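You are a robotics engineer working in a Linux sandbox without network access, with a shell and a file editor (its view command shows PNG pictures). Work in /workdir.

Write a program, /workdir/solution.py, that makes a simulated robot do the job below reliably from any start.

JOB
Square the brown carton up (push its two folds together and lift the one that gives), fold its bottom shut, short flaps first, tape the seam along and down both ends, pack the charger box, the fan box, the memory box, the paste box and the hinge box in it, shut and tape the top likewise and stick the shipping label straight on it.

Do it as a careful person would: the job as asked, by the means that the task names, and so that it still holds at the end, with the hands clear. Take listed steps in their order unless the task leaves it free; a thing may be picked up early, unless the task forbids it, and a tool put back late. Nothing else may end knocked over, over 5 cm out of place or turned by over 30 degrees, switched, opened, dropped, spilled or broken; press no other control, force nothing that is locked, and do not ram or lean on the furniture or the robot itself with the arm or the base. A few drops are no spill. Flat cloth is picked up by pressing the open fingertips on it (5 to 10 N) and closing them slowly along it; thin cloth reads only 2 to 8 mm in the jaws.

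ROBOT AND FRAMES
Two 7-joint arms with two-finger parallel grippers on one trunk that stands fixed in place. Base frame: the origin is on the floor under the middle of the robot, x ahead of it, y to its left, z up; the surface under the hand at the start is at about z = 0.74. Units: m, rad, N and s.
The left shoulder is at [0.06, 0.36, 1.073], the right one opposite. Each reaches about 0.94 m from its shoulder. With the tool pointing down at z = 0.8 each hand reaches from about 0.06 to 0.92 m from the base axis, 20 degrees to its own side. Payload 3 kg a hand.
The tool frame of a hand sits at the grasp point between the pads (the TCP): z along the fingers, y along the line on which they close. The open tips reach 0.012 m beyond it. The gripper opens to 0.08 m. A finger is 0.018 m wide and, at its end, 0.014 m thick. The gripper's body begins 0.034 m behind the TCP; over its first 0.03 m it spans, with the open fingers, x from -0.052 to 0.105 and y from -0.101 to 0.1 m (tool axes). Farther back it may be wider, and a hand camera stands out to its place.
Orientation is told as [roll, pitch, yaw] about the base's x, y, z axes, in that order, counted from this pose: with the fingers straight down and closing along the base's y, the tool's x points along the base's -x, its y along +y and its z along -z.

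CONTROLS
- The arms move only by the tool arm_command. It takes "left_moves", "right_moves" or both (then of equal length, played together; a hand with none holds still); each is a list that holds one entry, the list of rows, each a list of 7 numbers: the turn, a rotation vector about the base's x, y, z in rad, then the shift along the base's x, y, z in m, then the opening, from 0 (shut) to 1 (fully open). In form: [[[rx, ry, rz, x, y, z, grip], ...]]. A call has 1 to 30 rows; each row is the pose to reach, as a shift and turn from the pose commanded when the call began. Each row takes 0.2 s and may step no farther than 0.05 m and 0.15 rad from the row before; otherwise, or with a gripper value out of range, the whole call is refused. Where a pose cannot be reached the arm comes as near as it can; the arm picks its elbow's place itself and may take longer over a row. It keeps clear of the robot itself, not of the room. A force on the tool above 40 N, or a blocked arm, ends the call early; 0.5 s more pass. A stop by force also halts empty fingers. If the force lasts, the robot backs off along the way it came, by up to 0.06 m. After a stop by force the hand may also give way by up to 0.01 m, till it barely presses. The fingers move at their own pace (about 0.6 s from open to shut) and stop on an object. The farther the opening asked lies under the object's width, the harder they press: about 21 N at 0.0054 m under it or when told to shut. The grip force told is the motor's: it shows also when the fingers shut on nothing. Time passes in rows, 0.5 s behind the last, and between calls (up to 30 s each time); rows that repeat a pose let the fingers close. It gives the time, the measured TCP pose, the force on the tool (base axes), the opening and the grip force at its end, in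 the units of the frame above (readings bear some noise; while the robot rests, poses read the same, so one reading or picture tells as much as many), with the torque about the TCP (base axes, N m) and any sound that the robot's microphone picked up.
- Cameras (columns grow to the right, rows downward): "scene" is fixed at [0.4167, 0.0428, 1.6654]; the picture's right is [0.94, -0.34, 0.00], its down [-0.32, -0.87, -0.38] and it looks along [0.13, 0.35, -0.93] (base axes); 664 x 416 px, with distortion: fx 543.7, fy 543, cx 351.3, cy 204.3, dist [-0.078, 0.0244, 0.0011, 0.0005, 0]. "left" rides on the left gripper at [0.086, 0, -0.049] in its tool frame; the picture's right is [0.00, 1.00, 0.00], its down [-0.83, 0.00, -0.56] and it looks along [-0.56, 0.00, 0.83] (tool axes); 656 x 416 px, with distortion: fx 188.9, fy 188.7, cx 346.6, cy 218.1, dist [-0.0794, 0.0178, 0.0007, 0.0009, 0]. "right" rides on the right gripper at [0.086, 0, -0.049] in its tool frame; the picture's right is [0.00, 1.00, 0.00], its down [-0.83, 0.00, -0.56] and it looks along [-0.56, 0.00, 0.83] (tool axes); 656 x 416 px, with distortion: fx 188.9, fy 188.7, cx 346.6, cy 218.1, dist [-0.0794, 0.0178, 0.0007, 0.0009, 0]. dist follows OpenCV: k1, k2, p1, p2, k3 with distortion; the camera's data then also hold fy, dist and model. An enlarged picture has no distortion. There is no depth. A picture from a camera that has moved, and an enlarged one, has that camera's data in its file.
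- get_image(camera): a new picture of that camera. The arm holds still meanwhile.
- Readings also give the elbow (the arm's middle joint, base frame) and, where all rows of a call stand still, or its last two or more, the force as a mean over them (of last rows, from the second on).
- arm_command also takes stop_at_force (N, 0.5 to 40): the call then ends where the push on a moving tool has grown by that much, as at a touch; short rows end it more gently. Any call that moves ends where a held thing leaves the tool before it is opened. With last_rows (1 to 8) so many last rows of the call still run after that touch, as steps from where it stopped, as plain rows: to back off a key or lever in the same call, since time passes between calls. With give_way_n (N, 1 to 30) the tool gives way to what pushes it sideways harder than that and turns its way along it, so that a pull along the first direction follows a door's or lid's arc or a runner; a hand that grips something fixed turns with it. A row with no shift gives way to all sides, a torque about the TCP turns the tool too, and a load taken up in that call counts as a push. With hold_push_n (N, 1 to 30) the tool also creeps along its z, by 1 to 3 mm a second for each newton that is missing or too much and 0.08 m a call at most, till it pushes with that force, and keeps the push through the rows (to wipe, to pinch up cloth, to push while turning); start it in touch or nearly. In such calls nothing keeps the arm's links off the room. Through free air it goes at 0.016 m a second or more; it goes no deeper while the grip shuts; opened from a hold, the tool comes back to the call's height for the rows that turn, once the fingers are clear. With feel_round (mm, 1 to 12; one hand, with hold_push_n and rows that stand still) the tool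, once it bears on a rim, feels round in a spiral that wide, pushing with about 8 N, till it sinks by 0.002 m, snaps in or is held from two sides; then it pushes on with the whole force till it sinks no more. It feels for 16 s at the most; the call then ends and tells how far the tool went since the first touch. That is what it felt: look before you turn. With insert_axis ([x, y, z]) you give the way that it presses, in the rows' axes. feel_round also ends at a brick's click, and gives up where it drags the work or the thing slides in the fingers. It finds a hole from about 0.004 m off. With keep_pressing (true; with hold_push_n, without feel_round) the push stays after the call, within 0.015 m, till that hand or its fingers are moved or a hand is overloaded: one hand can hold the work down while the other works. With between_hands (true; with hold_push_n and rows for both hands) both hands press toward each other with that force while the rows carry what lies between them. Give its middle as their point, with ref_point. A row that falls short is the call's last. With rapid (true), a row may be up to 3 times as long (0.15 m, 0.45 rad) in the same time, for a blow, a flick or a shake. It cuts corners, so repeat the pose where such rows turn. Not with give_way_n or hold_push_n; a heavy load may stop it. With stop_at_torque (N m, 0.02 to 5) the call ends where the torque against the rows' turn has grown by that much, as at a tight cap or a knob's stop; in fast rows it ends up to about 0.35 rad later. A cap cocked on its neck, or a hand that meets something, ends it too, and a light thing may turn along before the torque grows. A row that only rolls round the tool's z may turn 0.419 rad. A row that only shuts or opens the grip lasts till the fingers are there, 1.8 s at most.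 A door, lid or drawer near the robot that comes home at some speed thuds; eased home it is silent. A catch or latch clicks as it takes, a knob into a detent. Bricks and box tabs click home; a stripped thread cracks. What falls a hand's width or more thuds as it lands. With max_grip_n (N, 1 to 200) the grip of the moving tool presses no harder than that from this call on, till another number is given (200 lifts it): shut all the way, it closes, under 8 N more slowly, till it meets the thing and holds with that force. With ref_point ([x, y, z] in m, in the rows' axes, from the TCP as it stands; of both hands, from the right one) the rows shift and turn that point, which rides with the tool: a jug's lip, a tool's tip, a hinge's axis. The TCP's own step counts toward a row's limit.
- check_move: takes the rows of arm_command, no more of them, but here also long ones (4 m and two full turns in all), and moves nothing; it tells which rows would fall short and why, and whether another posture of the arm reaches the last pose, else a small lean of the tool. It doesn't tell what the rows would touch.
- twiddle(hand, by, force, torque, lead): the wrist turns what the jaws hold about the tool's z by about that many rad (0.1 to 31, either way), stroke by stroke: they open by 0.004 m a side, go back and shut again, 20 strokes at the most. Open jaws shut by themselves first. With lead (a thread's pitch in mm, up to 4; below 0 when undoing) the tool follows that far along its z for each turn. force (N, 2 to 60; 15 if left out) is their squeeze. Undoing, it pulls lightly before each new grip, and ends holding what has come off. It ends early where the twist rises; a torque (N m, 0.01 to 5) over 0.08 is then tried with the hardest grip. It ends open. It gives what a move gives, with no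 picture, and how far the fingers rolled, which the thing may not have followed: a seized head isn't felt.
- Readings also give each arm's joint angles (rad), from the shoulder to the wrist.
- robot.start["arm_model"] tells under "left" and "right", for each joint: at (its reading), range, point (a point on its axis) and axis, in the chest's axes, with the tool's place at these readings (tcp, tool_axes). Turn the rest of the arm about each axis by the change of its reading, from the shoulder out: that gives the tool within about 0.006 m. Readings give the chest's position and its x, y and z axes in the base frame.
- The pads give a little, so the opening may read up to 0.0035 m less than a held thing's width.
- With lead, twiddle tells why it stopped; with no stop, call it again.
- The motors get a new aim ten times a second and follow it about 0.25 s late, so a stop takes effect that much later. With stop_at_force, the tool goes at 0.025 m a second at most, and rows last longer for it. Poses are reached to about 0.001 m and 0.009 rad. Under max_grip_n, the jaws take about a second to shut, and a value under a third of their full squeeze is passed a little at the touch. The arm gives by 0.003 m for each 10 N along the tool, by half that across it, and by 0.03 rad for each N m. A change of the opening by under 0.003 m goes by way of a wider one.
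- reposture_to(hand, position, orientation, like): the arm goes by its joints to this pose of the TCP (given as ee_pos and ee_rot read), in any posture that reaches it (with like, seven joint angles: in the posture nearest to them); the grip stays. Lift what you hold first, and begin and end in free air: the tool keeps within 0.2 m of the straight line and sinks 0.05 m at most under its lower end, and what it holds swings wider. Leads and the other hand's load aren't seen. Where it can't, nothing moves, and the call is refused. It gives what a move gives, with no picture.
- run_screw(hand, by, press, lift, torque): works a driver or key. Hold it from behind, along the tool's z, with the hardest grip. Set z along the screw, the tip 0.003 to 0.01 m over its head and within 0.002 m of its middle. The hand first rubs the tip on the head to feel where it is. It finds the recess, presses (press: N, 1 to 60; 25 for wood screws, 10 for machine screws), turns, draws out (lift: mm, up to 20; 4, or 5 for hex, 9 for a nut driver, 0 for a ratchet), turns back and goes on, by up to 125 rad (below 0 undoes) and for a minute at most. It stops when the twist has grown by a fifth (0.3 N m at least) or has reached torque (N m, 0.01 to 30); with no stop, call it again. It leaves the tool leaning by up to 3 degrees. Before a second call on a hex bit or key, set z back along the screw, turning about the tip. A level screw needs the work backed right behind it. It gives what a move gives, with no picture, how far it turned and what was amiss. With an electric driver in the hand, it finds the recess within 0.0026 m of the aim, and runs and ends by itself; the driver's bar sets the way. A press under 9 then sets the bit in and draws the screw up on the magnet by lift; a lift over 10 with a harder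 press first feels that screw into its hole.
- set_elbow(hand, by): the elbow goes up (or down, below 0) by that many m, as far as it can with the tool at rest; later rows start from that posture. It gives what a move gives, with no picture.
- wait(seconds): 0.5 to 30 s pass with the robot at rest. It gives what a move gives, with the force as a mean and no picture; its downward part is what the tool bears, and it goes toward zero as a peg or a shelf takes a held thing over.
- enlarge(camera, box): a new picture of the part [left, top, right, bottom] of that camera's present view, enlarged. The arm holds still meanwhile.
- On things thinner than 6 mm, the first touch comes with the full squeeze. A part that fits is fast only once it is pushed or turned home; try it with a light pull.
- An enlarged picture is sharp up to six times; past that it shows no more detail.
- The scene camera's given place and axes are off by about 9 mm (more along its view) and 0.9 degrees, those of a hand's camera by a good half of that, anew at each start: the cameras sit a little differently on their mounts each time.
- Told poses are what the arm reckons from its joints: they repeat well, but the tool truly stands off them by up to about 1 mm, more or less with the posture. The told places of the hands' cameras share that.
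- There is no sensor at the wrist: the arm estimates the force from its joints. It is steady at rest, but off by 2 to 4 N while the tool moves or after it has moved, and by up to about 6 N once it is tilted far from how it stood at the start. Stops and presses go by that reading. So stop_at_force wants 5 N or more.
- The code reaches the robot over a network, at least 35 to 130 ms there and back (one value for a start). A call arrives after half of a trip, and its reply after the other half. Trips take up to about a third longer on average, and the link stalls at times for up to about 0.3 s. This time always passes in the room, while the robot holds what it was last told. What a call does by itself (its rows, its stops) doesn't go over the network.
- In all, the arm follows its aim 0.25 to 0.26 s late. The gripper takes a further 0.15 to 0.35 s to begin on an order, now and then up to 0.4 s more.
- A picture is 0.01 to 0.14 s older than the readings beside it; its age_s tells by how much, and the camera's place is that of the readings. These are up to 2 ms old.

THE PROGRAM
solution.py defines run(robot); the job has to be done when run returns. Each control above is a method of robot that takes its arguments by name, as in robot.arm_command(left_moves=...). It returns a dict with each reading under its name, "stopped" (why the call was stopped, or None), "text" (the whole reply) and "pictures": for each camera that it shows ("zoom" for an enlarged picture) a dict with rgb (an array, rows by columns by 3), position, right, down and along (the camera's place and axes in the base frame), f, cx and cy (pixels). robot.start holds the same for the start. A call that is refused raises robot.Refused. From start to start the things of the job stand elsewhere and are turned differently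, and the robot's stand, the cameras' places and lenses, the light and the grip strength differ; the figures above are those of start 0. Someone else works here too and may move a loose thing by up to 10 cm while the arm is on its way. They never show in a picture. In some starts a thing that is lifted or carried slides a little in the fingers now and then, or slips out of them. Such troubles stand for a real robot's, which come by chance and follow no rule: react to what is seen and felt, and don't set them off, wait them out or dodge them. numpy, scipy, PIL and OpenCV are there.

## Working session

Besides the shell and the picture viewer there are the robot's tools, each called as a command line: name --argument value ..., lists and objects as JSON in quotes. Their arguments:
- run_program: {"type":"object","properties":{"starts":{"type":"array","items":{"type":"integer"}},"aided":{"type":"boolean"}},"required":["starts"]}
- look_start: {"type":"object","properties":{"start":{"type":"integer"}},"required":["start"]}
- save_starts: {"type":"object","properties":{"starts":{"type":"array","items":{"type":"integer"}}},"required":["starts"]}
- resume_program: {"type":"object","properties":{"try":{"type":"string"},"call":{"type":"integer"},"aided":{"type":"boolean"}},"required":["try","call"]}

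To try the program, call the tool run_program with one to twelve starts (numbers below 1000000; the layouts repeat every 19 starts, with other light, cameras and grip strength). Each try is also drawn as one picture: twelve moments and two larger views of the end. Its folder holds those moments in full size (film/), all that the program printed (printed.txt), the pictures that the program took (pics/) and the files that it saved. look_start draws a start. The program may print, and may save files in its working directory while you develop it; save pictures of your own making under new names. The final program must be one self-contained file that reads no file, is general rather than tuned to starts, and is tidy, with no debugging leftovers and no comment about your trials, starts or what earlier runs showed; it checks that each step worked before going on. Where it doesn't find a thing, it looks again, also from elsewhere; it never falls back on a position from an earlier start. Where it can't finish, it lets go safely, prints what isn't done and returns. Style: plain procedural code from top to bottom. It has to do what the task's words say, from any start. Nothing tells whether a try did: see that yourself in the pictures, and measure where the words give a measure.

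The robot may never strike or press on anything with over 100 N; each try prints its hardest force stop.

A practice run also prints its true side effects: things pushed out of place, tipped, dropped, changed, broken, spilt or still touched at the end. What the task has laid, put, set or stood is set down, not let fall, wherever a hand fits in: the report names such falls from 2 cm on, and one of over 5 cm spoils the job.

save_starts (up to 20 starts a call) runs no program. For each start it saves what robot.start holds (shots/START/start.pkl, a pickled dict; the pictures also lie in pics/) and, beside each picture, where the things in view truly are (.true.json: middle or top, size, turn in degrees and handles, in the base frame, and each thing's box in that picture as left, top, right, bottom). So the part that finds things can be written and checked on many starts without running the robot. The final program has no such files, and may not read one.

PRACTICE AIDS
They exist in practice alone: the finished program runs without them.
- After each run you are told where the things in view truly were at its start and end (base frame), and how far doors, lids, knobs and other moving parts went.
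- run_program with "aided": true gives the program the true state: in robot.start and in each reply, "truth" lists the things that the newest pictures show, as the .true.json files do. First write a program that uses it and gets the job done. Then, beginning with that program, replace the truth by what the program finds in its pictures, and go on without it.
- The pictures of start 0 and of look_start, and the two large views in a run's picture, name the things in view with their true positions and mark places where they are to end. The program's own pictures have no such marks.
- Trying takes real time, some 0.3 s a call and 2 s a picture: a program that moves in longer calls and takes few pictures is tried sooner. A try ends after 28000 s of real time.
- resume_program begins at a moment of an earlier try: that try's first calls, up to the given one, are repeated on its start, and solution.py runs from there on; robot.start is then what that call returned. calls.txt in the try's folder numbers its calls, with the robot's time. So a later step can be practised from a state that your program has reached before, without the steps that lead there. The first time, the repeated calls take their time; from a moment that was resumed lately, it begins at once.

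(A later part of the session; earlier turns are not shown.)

```bash
cd /workdir && cat dev/sol/10_base.py dev/sol/20_arm.py dev/sol/30_motion.py
```

```text
"""Sets up a flat carton, tapes its bottom, packs five boxes, tapes its top and labels it.

Lengths are in metres and angles in degrees, joint angles excepted. A pose of a hand is
(position, axes, opening). A place of a thing is (x, y, yaw, ...) on the table.
"""
import itertools

import cv2
import numpy as np
from scipy.optimize import least_squares
from scipy.spatial.transform import Rotation

X, Y, Z = np.eye(3)
SIDE = {"left": 1, "right": -1}
DOWN = np.diag([-1.0, 1.0, -1.0])       # tool axes with the fingers down, closing along y
TABLE = 0.74
TABLE_SIZE = (0.7, 0.8)
TIP = 0.0122                            # from the TCP to the fingertips
ROWS = 30                               # in one call
TRIES = 3

# The carton: its inside, its hinges from the middle, their heights with each end up, and the flaps' length.
INNER = (0.22, 0.15)
HALF = {"short": 0.112, "long": 0.0768}
HINGE = {"bottom": {"short": 0.1635, "long": 0.167}, "top": {"short": 0.088, "long": 0.0927}}
FLAP = 0.076
CARD = 0.0035
FLAT = (0.243, 0.372)
FOLD_GRIP = -0.026                      # where the folds are held, from their middle
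FLAPS = {"short": slice(4, 6), "long": slice(6, 8)}     # in the carton's place, and among its parts
SPREAD = {"short": -90, "long": -82}    # how far the top flaps are bent outward; half of it stays
AJAR = 53                               # where long flaps rest after they were held shut
LABEL = (0.114, 0.076)
LABEL_GRIP = 0.021                      # from where the label bends to the fingertips that hold it
LABEL_SPOT = np.array([0, 0.036, 0.0947])
LEAFLET = (0.42, 0.3)
FEEDER = (0.108, 0.12, 0.075)
BOXES = {"memory": (0.08, 0.042, 0.018), "paste": (0.07, 0.026, 0.024), "charger": (0.09, 0.048, 0.03),
         "fan": (0.055, 0.055, 0.022), "hinge": (0.075, 0.034, 0.024)}
# The tape gun lying on its side, from its middle, with x toward its nose.
GUN_GRIP = np.array([-0.042, -0.017, 0.002])
GUN_ROLLER = np.array([0.1415, -0.0505, 0.0])
GUN_WIDTH = 0.058
ROLLER = 0.0115

ROBOT = {}      # the robot's link and its newest readings
ARMS = {}       # per hand: the model of the arm
AIM = {}        # per hand: the pose last commanded
CAMERAS = {}    # per hand: the colour of the table and the error of the mount
PLACES = {}     # per thing: where it was last seen


class Trouble(Exception):
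    """A step that did not work."""


def require(condition, trouble):
    if not condition:
        raise Trouble(trouble)


# ---------------------------------------------------------------- geometry

def vec(*values):
    return np.array(values, float)


def sin(angle):
    return np.sin(np.radians(angle))


def cos(angle):
    return np.cos(np.radians(angle))


def turn(axis, angle):
    return cv2.Rodrigues(axis * np.radians(angle))[0]


def wrap(angle, period=360):
    return (angle + period / 2) % period - period / 2


def axes(along, camera_side):
    """Tool axes with the fingers along one direction and the camera toward another."""
    y = np.cross(along, camera_side)
    y = y / np.linalg.norm(y)
    return np.column_stack([np.cross(y, along), y, along])


def at(place, points):
    """Points given in the frame of a place on the table, in the base frame."""
    return np.asarray(points, float) @ turn(Z, place[2]).T + (place[0], place[1], TABLE)


def moved(place, shift):
    """The place shifted along its own axes."""
    return vec(*at(place, shift)[:2], *place[2:])


def distance(first, second):
    return np.hypot(first[0] - second[0], first[1] - second[1])


def spot(ahead, left, yaw=0):
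    """A place, told from the middle of the table's near edge."""
    return PLACES["table"] + (ahead - TABLE_SIZE[0] / 2, left, yaw)


def block(middle, size, tilt=0):
    """The corners of a block, tilted about y; corners 4, 2 and 1 adjoin corner 0 along x, y and z."""
    corners = np.array(list(itertools.product((-0.5, 0.5), repeat=3))) * size
    return corners @ turn(Y, tilt).T + middle


def clearance(points, radii, blocks):
    """The least gap between a set of balls (last axis but one) and the blocks."""
    least = np.full(points.shape[:-2], 1.0)
    for corners in blocks:
        edges = corners[[4, 2, 1]] - corners[0]
        size = np.linalg.norm(edges, axis=1)
        beyond = np.abs((points - corners.mean(0)) @ (edges.T / size)) - size / 2
        gaps = np.linalg.norm(np.maximum(beyond, 0), axis=-1) + np.minimum(beyond.max(-1), 0) - radii
        least = np.minimum(least, gaps.min(-1))
    return least


# ---------------------------------------------------------------- the things' shapes, as convex parts

def carton_parts(end, skew, *flaps):
    """Walls and upper flaps of the carton with that end up; a flap's angle is 0 upright and 90 shut."""
    parts = []
    for (kind, azimuth), angle in zip((("short", 0), ("short", 180), ("long", 90), ("long", 270)), flaps):
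        width = INNER[kind == "short"]
        hinge = vec(HALF[kind], 0, HINGE[end][kind])
        wall = block(hinge * (1, 1, 0.5), (0.001, width, hinge[2]))
        flap = block(hinge + FLAP / 2 * vec(-sin(angle), 0, cos(angle)), (0.001, width - 0.006, FLAP - 0.002), -angle)
        parts += [part @ turn(Z, azimuth).T for part in (wall, flap)]
    return [part + np.outer(part[:, 1], X) * sin(skew) for part in parts[::2] + parts[1::2]]


def gun_parts():
    angles = np.arange(0, 360, 20)
    roll = np.vstack([np.c_[0.038 + 0.054 * cos(angles), 0.01 + 0.054 * sin(angles), 0 * angles + z]
                      for z in (0.004, 0.054)])
    return [block((-0.087, -0.017, 0.029), (0.128, 0.022, 0.03)), roll]


def leaflet_part(height):
    """The leaflet from its foot up to a height along its leaning sheet."""
    return block(height / 2 * vec(sin(25), 0, cos(25)), (0.002, LEAFLET[0], height), 25)


def shape(name, place):
    """The convex parts that make the outline of a thing at a place."""
    if name in HINGE:
        parts = carton_parts(name, *place[3:])
    elif name in BOXES:
        parts = [block((0, 0, place[5] / 2), place[3:])]
    elif name == "gun":
        parts = gun_parts()
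    elif name == "flat":
        parts = [block((0, 0, 0.005), (*FLAT, 0.008))]
    elif name == "label":
        parts = [block((0, 0, place[3]), (*LABEL, 0.0004))]
    elif name == "feeder":
        parts = [block((0.031, 0, FEEDER[2] / 2), FEEDER)]
    else:
        parts = [leaflet_part(0.05)]
    return [at(place, part) for part in parts]


# ---------------------------------------------------------------- the arms' model

def model_arm(hand, start):
    """Joint axes of an arm, and balls that cover its links: (link, middle, radius)."""
    arm = {key: np.array(value, float) for key, value in start["arm_model"][hand].items()}
    point, tcp = arm["point"] + start["chest position"], arm["tcp"] + start["chest position"]
    axis = arm["axis"] / np.linalg.norm(arm["axis"], axis=1, keepdims=True)
    nearest = []
    for i in range(6):
        along = np.linalg.lstsq(np.c_[axis[i], -axis[i + 1]], point[i + 1] - point[i], rcond=None)[0]
        nearest.append((point[i] + along[0] * axis[i], point[i + 1] + along[1] * axis[i + 1]))
    shoulder, (elbow, forearm), wrist, flange = nearest[0][0], nearest[3], nearest[4][0], nearest[5][1]
    neck = wrist + 0.52 * (forearm - wrist)
    inward = -SIDE[hand] * axis[5]
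    x, y, z = arm["tool_axes"]
    rods = [(0, shoulder - 0.3 * Z, shoulder, 0.08, 4), (3, shoulder, elbow, 0.06, 4),
            (3, elbow - 0.055 * axis[3], elbow + 0.055 * axis[3], 0.058, 3), (4, forearm, neck, 0.056, 4),
            (5, neck + 0.06 * inward, wrist + 0.09 * inward, 0.033, 5), (5, wrist, wrist + 0.08 * inward, 0.055, 3),
            (6, wrist, flange, 0.046, 3), (6, flange - 0.04 * z, flange + 0.075 * z, 0.045, 4),
            (7, tcp - 0.06 * z - 0.078 * y, tcp - 0.06 * z + 0.078 * y, 0.026, 9),
            (7, tcp - 0.085 * z - 0.075 * y, tcp - 0.085 * z + 0.075 * y, 0.028, 7),
            (7, tcp - 0.058 * z + 0.09 * x, tcp - 0.1 * z + 0.04 * x, 0.021, 3),
            (7, tcp - 0.046 * z - 0.04 * x, tcp - 0.066 * z - 0.04 * x, 0.016, 2)]
    balls = [(link, a + k * (b - a), radius) for link, a, b, radius, n in rods for k in np.linspace(0, 1, n)]
    arm["link"], arm["middle"], arm["radius"] = (np.array(column) for column in zip(*balls))
    ARMS[hand] = dict(arm, point=point, axis=axis, tcp=tcp, shoulder=shoulder)


def link_frames(hand, joints):
    """Turn and shift of each link, for many sets of joint angles at once."""
    arm = ARMS[hand]
    turns, shifts = [np.tile(np.eye(3), (len(joints), 1, 1))], [np.zeros((len(joints), 3))]
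    for axis, point, angle in zip(arm["axis"], arm["point"], (joints - arm["at"]).T[:, :, None, None]):
        cross = np.cross(np.eye(3), axis)
        turns.append(turns[-1] @ (np.eye(3) + np.sin(angle) * cross + (1 - np.cos(angle)) * (cross @ cross)))
        shifts.append(shifts[-1] + (turns[-2] - turns[-1]) @ point)
    return np.stack(turns, 1), np.stack(shifts, 1)


def arm_balls(hand, joints):
    arm = ARMS[hand]
    turns, shifts = link_frames(hand, joints)
    return np.einsum("nbij,bj->nbi", turns[:, arm["link"]], arm["middle"]) + shifts[:, arm["link"]]


def finger_balls(opening):
    """Balls that cover the fingers, in the tool's frame, and their radii."""
    rows = [(x, side * (0.04 * opening + out), z, radius) for side in (1, -1) for x in (-0.003, 0.003)
            for out, z, radius in ((0.007, 0.005, 0.008), (0.009, -0.008, 0.01), (0.015, -0.025, 0.012))]
    return np.array(rows)[:, :3], np.array(rows)[:, 3]


def solve_joints(hand, joints, position, tool, rounds):
    """Moves each set of joint angles toward its pose by the least change; also tells how far off it ends."""
    arm = ARMS[hand]
    for done in range(rounds + 1):
        turns, shifts = link_frames(hand, joints)
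        tcp = turns[:, 7] @ arm["tcp"] + shifts[:, 7]
        twist = Rotation.from_matrix(tool @ arm["tool_axes"] @ turns[:, 7].transpose(0, 2, 1)).as_rotvec()
        error = np.hstack([position - tcp, 0.3 * twist])
        if done == rounds:
            return joints, np.linalg.norm(error, axis=1)
        axis = np.einsum("nkij,kj->nki", turns[:, :7], arm["axis"])
        point = np.einsum("nkij,kj->nki", turns[:, :7], arm["point"]) + shifts[:, :7]
        effect = np.concatenate([np.cross(axis, tcp[:, None] - point), 0.3 * axis], axis=2)
        step = (effect @ np.linalg.solve(effect.transpose(0, 2, 1) @ effect + 1e-4 * np.eye(6), error[..., None]))[..., 0]
        step /= np.maximum(1, np.abs(step).max(1, keepdims=True) / 0.3)
        joints = np.clip(joints + step, *arm["range"].T)


def joints_now(hand):
    return np.array([ROBOT[hand + "_joint angles"]], float)


def pose_now(hand):
    return vec(*ROBOT[hand + "_ee_pos"]), Rotation.from_euler("xyz", ROBOT[hand + "_ee_rot"]).as_matrix() @ DOWN


# ---------------------------------------------------------------- moving

def call(control, **arguments):
    reply = getattr(ROBOT["link"], control)(**arguments)
    ROBOT.update(reply)
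    return reply


def both(pose_of, *arguments, speed=0.2, **named):
    """A step for both hands; pose_of takes the side first, 1 for the left hand."""
    return {"speed": speed, **{hand: pose_of(side, *arguments, **named) for hand, side in SIDE.items()}}


def shifted(pose, shift, opening=None):
    return pose[0] + shift, pose[1], pose[2] if opening is None else opening


def placed(place, *steps):
    """Steps given in the frame of a place, in the base frame."""
    return [{**step, **{hand: (at(place, step[hand][0]), turn(Z, place[2]) @ step[hand][1], step[hand][2])
                        for hand in SIDE if hand in step}} for step in steps]


def fingertip(point, normal, tool, opening, finger=0):
    """The pose in which one fingertip (1 or -1 along the tool's y) or both (0) rest on a point of a face."""
    corners = np.array([(x, side * (0.04 * opening + y), TIP) for side in ((finger,) if finger else (1, -1))
                        for x in (-0.009, 0.009) for y in (0, 0.014)]) @ tool.T
    middle = corners.mean(0)
    return point - middle - normal * ((corners - middle) @ normal).min(), tool, opening


def push(hand, direction):
    """The force with which a hand pushes in a direction."""
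    return -np.dot(ROBOT[hand + "_force"], direction)


def rows_of(steps, start):
    """Per hand, the poses along straight lines through the steps, a row apart."""
    last = dict(start)
    rows = {hand: [] for hand in SIDE if any(hand in step for step in steps)}
    for step in steps:
        goal = {hand: step.get(hand, last[hand]) for hand in rows}
        ways = {hand: (goal[hand][0] - last[hand][0],
                       Rotation.from_matrix(goal[hand][1] @ last[hand][1].T).as_rotvec(degrees=True)) for hand in rows}
        count = int(max(max(np.linalg.norm(shift) / (0.2 * step.get("speed", 0.2)), np.linalg.norm(twist) / 8.3)
                        for shift, twist in ways.values()) - 1e-6) + 1
        for hand, (shift, twist) in ways.items():
            rows[hand] += [(last[hand][0] + k * shift, turn(twist, k) @ last[hand][1], goal[hand][2])
                           for k in np.arange(1, count + 1) / count]
        last.update(goal)
    return rows


def follow(*steps, **options):
    """Moves through the steps and tells what was heard; with stop_at_force, tells whether it touched."""
    rows = rows_of(steps, AIM)
    heard = ""
    for first in range(0, max(map(len, rows.values())), ROWS):
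        part = {hand: poses[first:first + ROWS] for hand, poses in rows.items()}
        moves = {hand + "_moves": [[np.r_[Rotation.from_matrix(tool @ AIM[hand][1].T).as_rotvec(),
                                          position - AIM[hand][0], opening].tolist()
                                    for position, tool, opening in poses]] for hand, poses in part.items()}
        reply = call("arm_command", **moves, **options)
        heard += str(reply.get("heard", ""))
        hitch = reply["stopped"] or " ".join(f"{key} {reply[key]}" for key in reply if "out of reach" in key)
        for hand, poses in part.items():
            AIM[hand] = (*pose_now(hand), poses[-1][2]) if hitch else poses[-1]
        if hitch and not (options and reply["stopped"]):
            raise Trouble(hitch)
        if hitch:
            return True
    return False if options else heard


def set_grip(opening, *hands):
    follow(*[{hand: shifted(AIM[hand], 0, opening) for hand in hands}] * 2)


def obstacles(*but):
    """Blocks for the table, the wall on its left, the apparatus on its right and the things on it."""
    table = PLACES["table"]
    blocks = [at(table, block((0, -0.4, -0.05), (TABLE_SIZE[0], 2, 0.1))),
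              at(table, block((0, TABLE_SIZE[1] / 2 + 0.495, 0), (4, 1, 4))),
              at(table, block((0.15, -TABLE_SIZE[1] / 2 - 0.34, 0), (0.4, 0.6, 0.26)))] * ("table" not in but)
    for name, place in PLACES.items():
        if name in but or name == "table":
            continue
        if name == "leaflet":
            blocks.append(at(place, leaflet_part(LEAFLET[1])))
        elif name == "gun":
            blocks += [shape(name, place)[0], at(place, block((0.036, 0.009, 0.029), (0.1, 0.1, 0.058))),
                       at(place, block((0.12, -0.04, 0.029), (0.07, 0.05, 0.058)))]
        else:
            blocks += shape(name, place)
    return blocks


def hand_room(poses, blocks):
    """For each pose of a hand, the least gap to the blocks of its body, and that of its fingers."""
    arm = ARMS["left"]
    own = arm["link"] == 7
    body = (arm["middle"][own] - arm["tcp"]) @ arm["tool_axes"].T
    fingers = np.array([position + finger_balls(opening)[0] @ tool.T for position, tool, opening in poses])
    return (clearance(np.array([position + body @ tool.T for position, tool, _ in poses]), arm["radius"][own], blocks),
            clearance(fingers, finger_balls(0)[1], blocks))


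def room_around(place, size):
    """The gap between the carton, covering that size at a place, and the other things."""
    shares = np.linspace(-0.5, 0.5, 15)
    points = at(place, [(x * size[0], y * size[1], 0.018) for x in shares for y in shares])
    return clearance(points, 0, obstacles("table", "flat", *HINGE))


def lack(value, wanted):
    """A cost that is 0 from the wanted value up, 1 at nothing and grows fast below that."""
    return np.maximum(1 - value / wanted, 0) ** 2


def ball_gap(first, first_radii, second, second_radii):
    squares = np.sum(first ** 2, -1)[..., None] + np.sum(second ** 2, -1)[..., None, :] - 2 * first @ second.swapaxes(-1, -2)
    return (np.sqrt(np.maximum(squares, 0)) - first_radii[:, None] - second_radii).min((-2, -1))


def postures(hand, paths, blocks):
    """Tries each path (equally many poses) from many postures of the arm.

    Gives the costs (path, posture) and the joint angles (path, posture, pose).
    """
    arm, now = ARMS[hand], joints_now(hand)
    seeds = np.array([(swing, 0.2 + 0.6 * abs(swing), -swing, 2.2, roll, 0.8, 0)
                      for swing in (0, -0.5, 0.5, -1.2, 1.2) for roll in (0, -1.7, 1.7)] + [now[0]])
    positions = np.repeat([[pose[0] for pose in path] for path in paths], len(seeds), axis=0)
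    tools = np.repeat([[pose[1] for pose in path] for path in paths], len(seeds), axis=0)
    joints = np.tile(seeds, (len(paths), 1))
    wrists = positions[:, 0] - 0.2 * tools[:, 0, :, 2] - arm["shoulder"]
    joints[:, 0] -= SIDE[hand] * np.arctan2(wrists[:, 1], wrists[:, 0])
    joints[len(seeds) - 1::len(seeds)] = now
    rest = arm["tool_axes"] @ link_frames(hand, joints)[0][:, 7].transpose(0, 2, 1) @ tools[:, 0]
    roll = np.arctan2(rest[:, 1, 0] - rest[:, 0, 1], rest[:, 0, 0] + rest[:, 1, 1])
    middle = arm["range"][6].mean()
    joints[:, 6] = middle + wrap(joints[:, 6] + roll * (arm["axis"][6] @ arm["tool_axes"][2]) - middle, 2 * np.pi)

    track, worst = [], 0
    outer, own = arm["link"] >= 5, (arm["link"] > 0) & (arm["link"] < 7)
    columns = [np.concatenate([each[key][each["link"] == 0] for each in ARMS.values()]) for key in ("middle", "radius")]
    for i in range(positions.shape[1]):
        joints, miss = solve_joints(hand, joints, positions[:, i], tools[:, i], 5 if i else 25)
        balls = arm_balls(hand, joints)
        margin = np.minimum(joints - arm["range"][:, 0], arm["range"][:, 1] - joints).min(1)
        cost = (4000 * np.maximum(miss - 0.001, 0) + 5 * lack(margin, 0.2) + 3 * (1.4 - balls[:, 9, 2])
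                + 8 * lack(clearance(balls[:, own], arm["radius"][own], blocks), 0.025)
                + 8 * lack(ball_gap(balls[:, outer], arm["radius"][outer], *columns), 0.06))
        worst = np.maximum(worst, cost)
        track.append(joints)
    costs = worst + 0.1 * np.linalg.norm(track[0] - now, axis=1) + np.mean(np.square(track), axis=0)[:, 2]
    return costs.reshape(len(paths), -1), np.stack(track, 1).reshape(len(paths), len(seeds), -1, 7)


def travel(hand, pose, joints):
    angles = Rotation.from_matrix(pose[1] @ DOWN).as_euler("xyz")
    reply = call("reposture_to", hand=hand, position=pose[0].tolist(), orientation=angles.tolist(), like=joints.tolist())
    AIM[hand] = (*(pose_now(hand) if reply["stopped"] else pose[:2]), AIM[hand][2])
    if reply["stopped"]:
        raise Trouble(reply["stopped"])


def best_pair(options):
    """From each arm's costs and tracks of joint angles, the two tracks that go best together, and their cost."""
    costs, tracks, balls = {}, {}, {}
    for hand, (cost, track) in options.items():
        best = np.argsort(cost)[:6]
        costs[hand], tracks[hand] = cost[best], track[best]
        balls[hand] = arm_balls(hand, track[best].reshape(-1, 7)).reshape(len(best), track.shape[1], -1, 3)
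    gaps = ball_gap(balls["left"][:, None], ARMS["left"]["radius"], balls["right"], ARMS["right"]["radius"])
    total = costs["left"][:, None] + costs["right"] + 6 * lack(gaps - 0.015, 0.05).max(2)
    left, right = np.unravel_index(total.argmin(), total.shape)
    return {"left": tracks["left"][left], "right": tracks["right"][right]}, total.min()


def prepare(*steps, but=()):
    """Brings the hands to the first step, in the postures that suit all the steps best."""
    rows = rows_of([dict(step, speed=0.2) for step in steps], {**AIM, **steps[0]})
    options = {hand: (np.zeros(1), joints_now(hand)[None]) for hand in SIDE}
    for hand, poses in rows.items():
        (cost,), (track,) = postures(hand, [poses[:-1:2] + poses[-1:]], obstacles(*but))
        way = joints_now(hand) + np.linspace(0.15, 0.85, 6)[:, None, None] * (track[:, 0] - joints_now(hand))
        room = clearance(arm_balls(hand, way.reshape(-1, 7)), ARMS[hand]["radius"], obstacles()).reshape(6, -1).min(0)
        options[hand] = cost + 4 * lack(room, 0.025), track
    tracks, _ = best_pair(options)

    # The hand that gives room goes first.
    waiting = sorted(rows, key=lambda hand: SIDE[hand] * (AIM[hand][0][1] - steps[0][hand][0][1]))
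    for hand in 2 * waiting:
        if hand in waiting and np.abs(tracks[hand][0] - joints_now(hand)).max() > 0.15:
            try:
                travel(hand, steps[0][hand], tracks[hand][0])
            except ROBOT["link"].Refused:
                continue
        waiting = [other for other in waiting if other != hand]
    require(not waiting, "an arm finds no way to its next pose")
    follow(dict(steps[0], speed=0.2))


def effort(trials, *but):
    """For each list of (equally many) steps, a cost that grows as the arms get cramped or near to things."""
    blocks, options, costs = obstacles(*but), {}, 0
    for hand in SIDE:
        paths = []
        for steps in trials:
            path = [next(step[hand] for step in steps if hand in step)]
            for step in steps[1:]:
                path.append(step.get(hand, path[-1]))
            paths.append(path)
        options[hand] = postures(hand, paths, blocks)
        costs = costs + vec(*[8 * lack(hand_room(path, blocks)[0].min(), 0.018) for path in paths])
    return costs + [best_pair({hand: (cost[i], track[i]) for hand, (cost, track) in options.items()})[1]
                    for i in range(len(trials))]


def look_pose(side, x, y, height=0.34, yaw=0, lean=0):
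    """A hand above the table, turned outward by yaw and leaning back by lean."""
    return vec(x, y, TABLE + height), turn(Z, -side * yaw) @ turn(Y, lean) @ DOWN, 1.0


def park(hand):
    prepare({hand: look_pose(1, 0.5, 0.38, 0.68, 90) if hand == "left" else look_pose(-1, 0.42, -0.32, 0.45, 90)})
```

```bash
cd /workdir && cat dev/sol/55_tape.py dev/sol/90_run.py
```

```text
# ---------------------------------------------------------------- taping

def gun_grip(height, opening, speed=0.2):
    """The right hand that high over its grip on the lying gun."""
    return placed(PLACES["gun"], {"right": (GUN_GRIP + (GUN_WIDTH / 2 + height) * Z, DOWN, opening), "speed": speed})[0]


def take_gun():
    for _ in range(TRIES):
        follow(gun_grip(0.2, 0.6), gun_grip(0.14, 0.6))
        if not locate("gun", [take_view("right")]):
            return False
        follow(gun_grip(0.06, 0.6), gun_grip(0.035, 0.6))
        if not follow(gun_grip(0, 0.6, 0.025), stop_at_force=12):
            set_grip(0, "right")
            if abs(ROBOT["right_opening"] - 0.022) < 0.004:
                follow(gun_grip(0.02, 0, 0.05), gun_grip(0.3, 0))
                return True
            set_grip(0.6, "right")
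    return False


def put_gun_back():
    follow(gun_grip(0.3, 0), gun_grip(0.025, 0))
    follow(gun_grip(0, 0, 0.012), stop_at_force=8)
    set_grip(0.6, "right")
    follow(gun_grip(0.25, 0.6))


def rolling(point, slope, lean, force, speed=0.04):
    """The gun, leaning, with its roller pressed on a point of a face whose normal rises by slope from x."""
    normal, gun = vec(cos(slope), 0, sin(slope)), axes(-Y, vec(cos(lean), 0, -sin(lean)))
    arm = gun @ (GUN_GRIP - GUN_ROLLER)
    lever = np.cross(Y, arm)
    give = force * (0.0004 * normal + 0.03 * lever * (lever @ normal))
    return {"right": (point + ROLLER * normal - give + arm, gun @ DOWN, 0), "speed": speed}


def tape_steps(end):
    """Steps that hold the flaps shut, touch the far wall, roll along the seam and down the near wall, cut and leave."""
    top, wall = HINGE[end]["long"] + CARD / 2, INNER[0] / 2 + CARD
    far, near, backward = vec(wall, 0, top), vec(-wall, 0, top), turn(Z, 180) @ DOWN

    def holding(x, lean, opening):
        return [{"left": fingertip(vec(x, 0, top + height), Z, turn(Y, -lean) @ backward, opening), "speed": speed}
                for height, speed in ((0.06, 0.2), (0.012, 0.08), (-0.005, 0.012))]

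    def aside(x, y, height):
        return {"left": (vec(x, y, top + height), turn(Y, 130 * y - 5) @ backward, 0.55)}

    approach = [aside(-0.04, 0.06, 0.14), *holding(-0.085, 20, 0.55),
                rolling(far + (0.035, 0, 0.06), 0, 88, 0, 0.2), rolling(far + (0.015, 0, -0.052), 0, 88, 0, 0.2)]
    touch = [rolling(far - 0.052 * Z, 0, 88, 4.5, 0.02), rolling(far - 0.044 * Z, 0, 88, 4.5)]
    roll = [rolling(far - 0.006 * Z, 0, 88, 5), *[rolling(far - (0.003, 0, 0.003), slope, 88, 5) for slope in (30, 60)],
            rolling(far - 0.006 * X, 90, 88, 9), rolling(far - 0.05 * X, 90, 88, 11),
            {"left": shifted(approach[3]["left"], vec(-0.005, 0.02, 0.025))}, aside(-0.06, 0.12, 0.07), aside(0, 0.2, 0.09),
            *[rolling(far - (0.05 + 0.171 * k) * X, 90, 88 - 50 * k, 10 - 2 * k) for k in np.arange(1, 7) / 6],
            aside(0.06, 0.2, 0.09), *holding(0.07, -10, 0.75),
            *[rolling(near + (0.003, 0, -0.003), slope, 36, 7) for slope in (120, 150)],
            rolling(near - 0.006 * Z, 180, 35, 7), rolling(near - 0.073 * Z, 180, 35, 7)]
    cuts = [rolling(near - 0.073 * Z, 180, lean, 6) for lean in (42, 48, 53, 58)]
    leave = [rolling(near - (0.022, 0, 0.07), 180, 56, 0),
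             {**aside(0.06, 0.14, 0.16), **rolling(near - (0.025, 0, -0.06), 180, 75, 0, 0.15)}]
    return approach, touch, roll, cuts, leave


def run_tape(end):
    place = PLACES[end]
    approach, touch, roll, cuts, leave = tape_steps(end)
    prepare({**gun_grip(0.25, 0.6), **placed(place, approach[0])[0]}, gun_grip(0, 0), gun_grip(0.3, 0),
            *placed(place, *approach, *touch, *roll, *cuts, *leave), gun_grip(0.3, 0), gun_grip(0, 0), but=["gun"])
    if not take_gun():
        find("gun")
        return
    follow(*placed(place, *approach))
    for deeper in (0, 0.002, 0.004, 0.006):
        if "rip" in follow(*placed(moved(place, -deeper * X), *touch)):
            break

    # The touch tells where the far wall is.
    position, tool = pose_now("right")
    roller = position + tool @ DOWN @ (GUN_ROLLER - GUN_GRIP)
    place = moved(place, ((roller - at(place, (INNER[0] / 2 + CARD) * X)) @ turn(Z, place[2])[:, 0] - ROLLER) * X)
    follow(*placed(place, *roll))
    for cut in placed(place, *cuts):
        if "snap" in follow(cut):
            break
    follow(*placed(place, *leave))
    put_gun_back()
    PLACES[end] = vec(*place[:6], 90, 90)


def tape_shut(end):
    find(end)
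    for _ in range(TRIES):
        run_tape(end)
        if not flaps_up(find(end), end, "long", 53) and PLACES[end][6:].min() > 75:
            return
    raise Trouble("the tape does not hold the flaps")


# ---------------------------------------------------------------- the job

def let_go():
    """Lowers what a hand still holds till it touches, opens the hands and lifts them clear."""
    for hand in SIDE:
        try:
            AIM[hand] = (*pose_now(hand), AIM[hand][2])
            if AIM[hand][2] == 0 and ROBOT[hand + "_opening"] > 0.01:
                follow({hand: shifted(AIM[hand], (TABLE + 0.02 - AIM[hand][0][2]) * Z), "speed": 0.025}, stop_at_force=8)
            set_grip(1, hand)
            follow({hand: shifted(AIM[hand], 0.12 * Z), "speed": 0.1})
        except (Trouble, ROBOT["link"].Refused) as trouble:
            print(f"The {hand} hand could not get clear: {trouble}")


def run(robot):
    for state in (ROBOT, CAMERAS, PLACES):
        state.clear()
    ROBOT.update(robot.start, link=robot)
    for hand in SIDE:
        model_arm(hand, robot.start)
        AIM[hand] = (*pose_now(hand), 1.0)

    jobs = [("finding the things", survey), ("squaring the carton up", square_up),
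            ("folding the bottom", fold_shut, "bottom"), ("taping the bottom", tape_shut, "bottom"),
            ("turning the carton over", open_for_packing),
            *[(f"packing the {name} box", pack, name) for name in PACKING],
            ("folding the top", fold_shut, "top"), ("taping the top", tape_shut, "top"),
            ("sticking the label on", stick_label)]
    for done, (_, job, *arguments) in enumerate(jobs):
        try:
            job(*arguments)
        except (Trouble, robot.Refused) as trouble:
            let_go()
            print(f"Stopped: {trouble}. Not done: {', '.join(job[0] for job in jobs[done:])}.")
            return
    print("The carton is packed, taped and labelled.")
```

```bash
cd /workdir && cat dev/sol/40_vision.py dev/sol/45_find.py
```

```text
# ---------------------------------------------------------------- seeing

# Bounds of log(red / green), log(green / blue) and log(brightness), each less the table's.
COLOURS = {
    "table": ((-0.06, -0.065, -9), (0.075, 0.12, 9)),
    "flat": ((0.075, 0.0, -9), (0.27, 0.36, 9)),
    "bottom": ((0.075, 0.0, -9), (0.5, 0.8, 9)),
    "top": ((0.075, 0.0, -9), (0.5, 0.8, 9)),
    "gun": ((0.23, -9, -9), (9, 9, 9)),
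    "label": ((-0.12, -0.22, -0.5), (0.02, -0.065, 9)),
    "leaflet": ((-0.12, -0.22, -0.7), (0.02, -0.055, 9)),
    "charger": ((-0.13, -0.23, -1.0), (0.03, -0.06, 9)),
    "memory": ((-9, -0.14, -9), (-0.12, 9, 9)),
    "fan": ((-9, -9, -9), (-0.06, -0.25, 9)),
    "hinge": ((-0.08, 0.33, -9), (0.2, 9, 9)),
    "paste": ((0.26, 0.06, -9), (0.7, 9, 9)),
}


def project(view, points, mount=None):
    """Pixels of points in a view, allowing for the error of the camera's mount."""
    mount = CAMERAS[view["hand"]]["mount"] if mount is None else mount
    seen = ((points - view["position"]) @ view["axes"] - mount[:3]) @ turn(mount[3:], 1)
    depth = np.maximum(seen[..., 2], 1e-3)
    x, y = np.clip(seen[..., 0] / depth, -3, 3), np.clip(seen[..., 1] / depth, -3, 3)
    k1, k2, p1, p2, k3 = view["dist"]
    r = x * x + y * y
    scale = 1 + r * (k1 + r * (k2 + r * k3))
    return np.stack([view["cx"] + view["f"] * (x * scale + 2 * p1 * x * y + p2 * (r + 2 * x * x)),
                     view["cy"] + view["fy"] * (y * scale + 2 * p2 * x * y + p1 * (r + 2 * y * y))], -1)


def sample(image, pixels):
    flat = pixels.reshape(-1, pixels.shape[-2], 2).astype(np.float32)
    return cv2.remap(image, flat, None, cv2.INTER_LINEAR).reshape(pixels.shape[:-1] + image.shape[2:])


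def table_grid(middle, reach, cell, height=0.0):
    steps = np.arange(-round(reach / cell), round(reach / cell) + 1) * cell
    return vec(middle[0], middle[1], TABLE + height) + steps[:, None, None] * X + steps[None, :, None] * Y


def paint(view, parts):
    """The mask of the pixels that the parts cover."""
    mask = np.zeros(view["rgb"].shape[:2], np.uint8)
    for part in parts:
        cv2.fillConvexPoly(mask, cv2.convexHull(np.round(16 * project(view, part)).astype(np.int32)), 1, shift=4)
    return mask


def take_view(hand):
    """A picture of a hand's camera, with its colours relative to the table's and without the robot's parts."""
    view = dict(ROBOT["link"].get_image(camera=hand)["pictures"][hand], hand=hand)
    view["axes"] = np.column_stack([view["right"], view["down"], view["along"]])
    view.setdefault("dist", np.zeros(5))
    view.setdefault("fy", view["f"])
    view["rgb"] = cv2.GaussianBlur(np.asarray(view["rgb"], np.float32), (0, 0), 0.7)
    camera = CAMERAS.setdefault(hand, {"mount": np.zeros(6)})

    parts = []
    for name in SIDE:
        position, tool = pose_now(name)
        gap = ROBOT[name + "_opening"] / 2
        fingers = [block((0, side * (gap + out), z), size) for side in (1, -1) for out, z, size in
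                   ((0.007, 0.001, (0.023, 0.02, 0.028)), (0.02, -0.026, (0.024, 0.03, 0.026)))]
        parts += [position + finger @ tool.T for finger in fingers]
        if name != hand:
            for ball, radius in zip(arm_balls(name, joints_now(name))[0], ARMS[name]["radius"]):
                if (ball - view["position"]) @ view["axes"][:, 2] > 2 * radius:
                    parts.append(block(ball, 1.8 * radius))
    view["free"] = 1 - paint(view, parts).astype(np.float32)
    view["free"][-45:] = 0

    logs = np.log(view["rgb"] + 8)
    colour = np.dstack([logs[..., :2] - logs[..., 1:], logs.mean(2)])
    if "table" not in camera:
        camera["table"] = table_colour(view, colour)
    view["colour"] = colour - camera["table"]
    return view


def table_colour(view, colour):
    """The commonest colour on the table that is a little yellower than the room's greys."""
    def commonest(colours):
        counts, *edges = np.histogram2d(*colours[:, :2].T, bins=100, range=[(-0.5, 0.5)] * 2)
        peak = np.unravel_index(cv2.GaussianBlur(counts, (0, 0), 1.5).argmax(), counts.shape)
        middle = [edge[i] + 0.005 for edge, i in zip(edges, peak)]
        return np.median(colours[np.abs(colours[:, :2] - middle).max(1) < 0.03], axis=0)

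    grey = commonest(colour[-25:].reshape(-1, 3))
    pixels = project(view, table_grid(view["position"] + 0.3 * X, 0.35, 0.005))
    colours = sample(colour, pixels)[sample(view["free"], pixels) > 0.9]
    return commonest(colours[(np.abs(colours - grey - (0.06, 0.16, 0)) < (0.07, 0.08, 9)).all(1)])


def likeness(view, name):
    """Per pixel: 1 where it has the thing's colour, -1 where not, 0 where the robot hides it."""
    if name not in view:
        low, high = COLOURS[name]
        depth = np.minimum(view["colour"] - low, high - view["colour"]).min(2)
        view[name] = (np.clip(depth / 0.035, -1, 1) * view["free"]).astype(np.float32)
    return view[name]


def lookalikes(name):
    """The parts of other things that have a box's colour."""
    if name not in BOXES:
        return []
    return [*shape("gun", PLACES["gun"]), *shape("label", PLACES["label"]),
            at(PLACES["leaflet"], leaflet_part(LEAFLET[1]))]


def search(views, name, guess, reach, yaws):
    """The place near a guess where the thing's outline best covers its colour, and only that."""
    corners = np.vstack(shape(name, guess))
    radius = np.linalg.norm(corners[:, :2] - guess[:2], axis=1).max() + np.ptp(corners[:, 2])
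    cell = 0.003 if radius < 0.1 else 0.006
    height = corners[:, 2].mean() - TABLE
    grid = table_grid(guess, reach + radius + 0.03, cell, height)
    patch = table_grid(guess, radius + 0.03, cell, height)
    scores = 0
    for view in views:
        plan = sample(np.where(paint(view, lookalikes(name)), -1, likeness(view, name)), project(view, grid))
        pixels = project(view, patch)
        matches = []
        for yaw in yaws:
            inside = sample(paint(view, shape(name, vec(*guess[:2], yaw, *guess[3:]))), pixels)
            rim = cv2.dilate(inside, np.ones((7, 7), np.uint8)) - inside
            stencil = inside / max(inside.sum(), 1) - rim / max(rim.sum(), 1)
            matches.append(cv2.matchTemplate(plan, stencil.astype(np.float32), cv2.TM_CCORR))
        scores = scores + np.array(matches)
    spots = grid[len(patch) // 2:-(len(patch) // 2), len(patch) // 2:-(len(patch) // 2), :2]
    if name != "table":
        scores[:, (np.abs(spots - PLACES["table"][:2]) > vec(*TABLE_SIZE) / 2).any(2)] = -np.inf
    k, i, j = np.unravel_index(scores.argmax(), scores.shape)
    return vec(*spots[i, j], yaws[k], *guess[3:])


def match_outline(view, name, parts, span):
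    """Pairs points of the parts' outline with edges of the thing's colour up to span pixels away.

    Gives each point's weights on the corners, its outward normal, its edge's pixel and the edge's strength.
    """
    count, first = sum(map(len, parts)), 0
    weights, normals = [], []
    for part in parts:
        pixels = project(view, part).astype(np.float32)
        hull = cv2.convexHull(pixels, returnPoints=False)[:, 0]
        for a, b in zip(hull, np.roll(hull, -1)):
            along = pixels[b] - pixels[a]
            n = int(min(np.hypot(*along) / 3, 16))
            for share in (np.arange(n) + 0.5) / max(n, 1):
                weights.append(np.bincount([first + a, first + b], [1 - share, share], count))
                normals.append(vec(along[1], -along[0]) / np.hypot(*along))
        first += len(part)
    weights, normals = np.reshape(weights, (-1, count)), np.reshape(normals, (-1, 2))
    if not len(weights):
        return weights, normals, normals, np.zeros(0)
    pixels = project(view, weights @ np.vstack(parts))
    offsets = np.arange(-span - 2, span + 2.1, 0.5)
    lines = pixels[:, None] + offsets[:, None] * normals[:, None]
    like, rgb = sample(likeness(view, name), lines), sample(view["rgb"], lines)
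    drop = np.maximum(like[:, :-8] + like[:, 2:-6] - like[:, 6:-2] - like[:, 8:], 0) / 4
    edge = drop * np.linalg.norm(rgb[:, 5:-3] - rgb[:, 3:-5], axis=2)
    offsets = offsets[4:-4]
    best = offsets[(drop * (1 - 0.3 * np.abs(offsets) / span)).argmax(1)]
    edge = edge ** 2 * (np.abs(offsets - best[:, None]) <= 2) + 1e-9
    found = pixels + normals * (edge @ offsets / edge.sum(1))[:, None]
    outer = sample(paint(view, parts), pixels + 2.5 * normals) == 0
    keep = outer & (sample(view["free"], lines).min(1) > 0.9)
    return weights[keep], normals[keep], found[keep], drop.max(1)[keep]


def fit(views, guesses, calibrate=False, outline=shape):
    """Fits the things' outlines to the views, with the cameras' mounts if asked.

    Gives, per thing, its place and the share of its outline that lies on an edge of its colour.
    """
    state = dict(guesses, **{hand: camera["mount"] for hand, camera in CAMERAS.items()})
    spread = {name: vec(0.03, 0.03, 15, *((3, 8, 8, 8, 8) if name in HINGE else 0 * place[3:]))
              for name, place in guesses.items()}
    spread.update({hand: calibrate * vec(0.005, 0.005, 0.005, 0.5, 0.5, 0.5) for hand in CAMERAS})
    start, scale = np.concatenate(list(state.values())), np.concatenate([spread[key] for key in state])
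    cuts = np.cumsum([len(value) for value in state.values()])[:-1]

    def unpack(change):
        values = start.copy()
        values[scale > 0] += change * scale[scale > 0]
        return dict(zip(state, np.split(values, cuts)))

    def misses(change):
        now = unpack(change)
        corners = {name: np.vstack(outline(name, now[name])) for name in guesses}
        return [np.sum((project(view, weights @ corners[name], now[view["hand"]]) - found) * normals, axis=1)
                for view, name, weights, normals, found, _ in pairs]

    change = np.zeros(np.count_nonzero(scale))
    for span in (12, 8, 4, 3):
        now = unpack(change)
        pairs = [(view, name, *match_outline(view, name, outline(name, now[name]), span))
                 for view in views for name in guesses]
        strong = np.concatenate([pair[-1] for pair in pairs]) > 0.3
        soft = span / 5
        change = least_squares(lambda c: np.r_[soft * np.arcsinh(np.concatenate(misses(c))[strong] / soft), c], change,
                               method="lm", max_nfev=8 * (len(change) + 1)).x
    hits = strong & (np.abs(np.concatenate(misses(change))) < 2)
    owner = np.concatenate([[pair[1]] * len(pair[-1]) for pair in pairs])
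    now = unpack(change)
    for hand, camera in CAMERAS.items():
        camera["mount"] = now[hand]
    return {name: (now[name], hits[owner == name].sum() / max(np.sum(owner == name), 20)) for name in guesses}


def shows(views, name, parts, behind=()):
    """The share of the parts' pixels that have the thing's colour, leaving out those that others cover."""
    votes = np.concatenate([likeness(view, name)[(paint(view, parts) > paint(view, behind)) & (view["free"] > 0)]
                            for view in views])
    return np.sum(votes > 0) / max(len(votes), 20)


# ---------------------------------------------------------------- finding

# Poses to look from: distance from the table's near edge, height, yaw and lean.
LOOKS = ((0.13, 0.4, 90, 0), (0.1, 0.37, 0, 15), (0.22, 0.33, 30, 30), (0.27, 0.38, 160, 0))
SEEN = 0.38     # the least share of a thing's outline that has to show


def look(ahead, height, yaw, lean):
    """Views of both hands' cameras from above the table."""
    x, y, _ = spot(ahead, -0.04)
    prepare(both(lambda side: look_pose(side, min(x, 0.64), y + 0.2 * side, height, yaw, lean)))
    return [take_view(hand) for hand in SIDE]


def yaws_of(name, yaw):
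    return np.arange(0, 180, 10) if name in BOXES else yaw + np.arange(-40, 41, 5)


def locate(name, views, reach=0.12):
    """Updates the place of a thing that is within reach of where it was; tells whether it was seen."""
    last = PLACES[name]
    guesses = (last, search(views, name, last, reach, yaws_of(name, last[2])))
    place, quality = max((fit(views, {name: guess})[name] for guess in guesses), key=lambda result: result[1])
    if quality >= SEEN:
        PLACES[name] = place
    return quality >= SEEN


def find(name):
    """Looks for a thing from one side after another; gives the views that show it."""
    views = []
    for pose in LOOKS:
        views += look(*pose)
        if locate(name, views, 0.12 if len(views) == 2 else 0.45):
            return views
    raise Trouble(f"the {name} is not to be seen")


def survey():
    """Finds the table and all things on it, and with them the errors of the cameras' mounts."""
    PLACES["table"] = vec(0.7, (AIM["left"][0][1] + AIM["right"][0][1]) / 2 - 0.05, 0)
    views = look(*LOOKS[1])
    grid = table_grid(PLACES["table"], 0.65, 0.005)
    plan = sum(sample(likeness(view, "table"), project(view, grid)) for view in views) > 0.5
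    rows, columns = np.flatnonzero(plan.sum(1) > 60), np.flatnonzero(plan.sum(0) > 30)
    require(len(rows) and len(columns), "the table is not to be seen")
    corner = grid[rows[0], columns[-1]]
    PLACES["table"] = vec(corner[0] + TABLE_SIZE[0] / 2, corner[1] - TABLE_SIZE[1] / 2, 0)

    for pose in (*LOOKS[2:], LOOKS[0]):
        views += look(*pose)
    PLACES["leaflet"] = search(views, "leaflet", spot(0.45, 0), 0.12, np.arange(-12, 13, 3))
    for name, sizes in {"gun": (), "label": FEEDER[2:], "flat": (), **BOXES}.items():
        PLACES[name] = search(views[:4], name, vec(*spot(0.3, 0), *sizes), 0.4, yaws_of(name, 0))
    found = fit(views, {name: PLACES[name] for name in ("label", *BOXES)}, calibrate=True)
    for name in ("gun", "flat", "leaflet"):
        found.update(fit(views, {name: PLACES[name]}))
    PLACES.update({name: place for name, (place, _) in found.items()})
    for name, (_, quality) in found.items():
        if quality < SEEN and name != "leaflet":
            find(name)
    PLACES["feeder"] = PLACES["label"]
```

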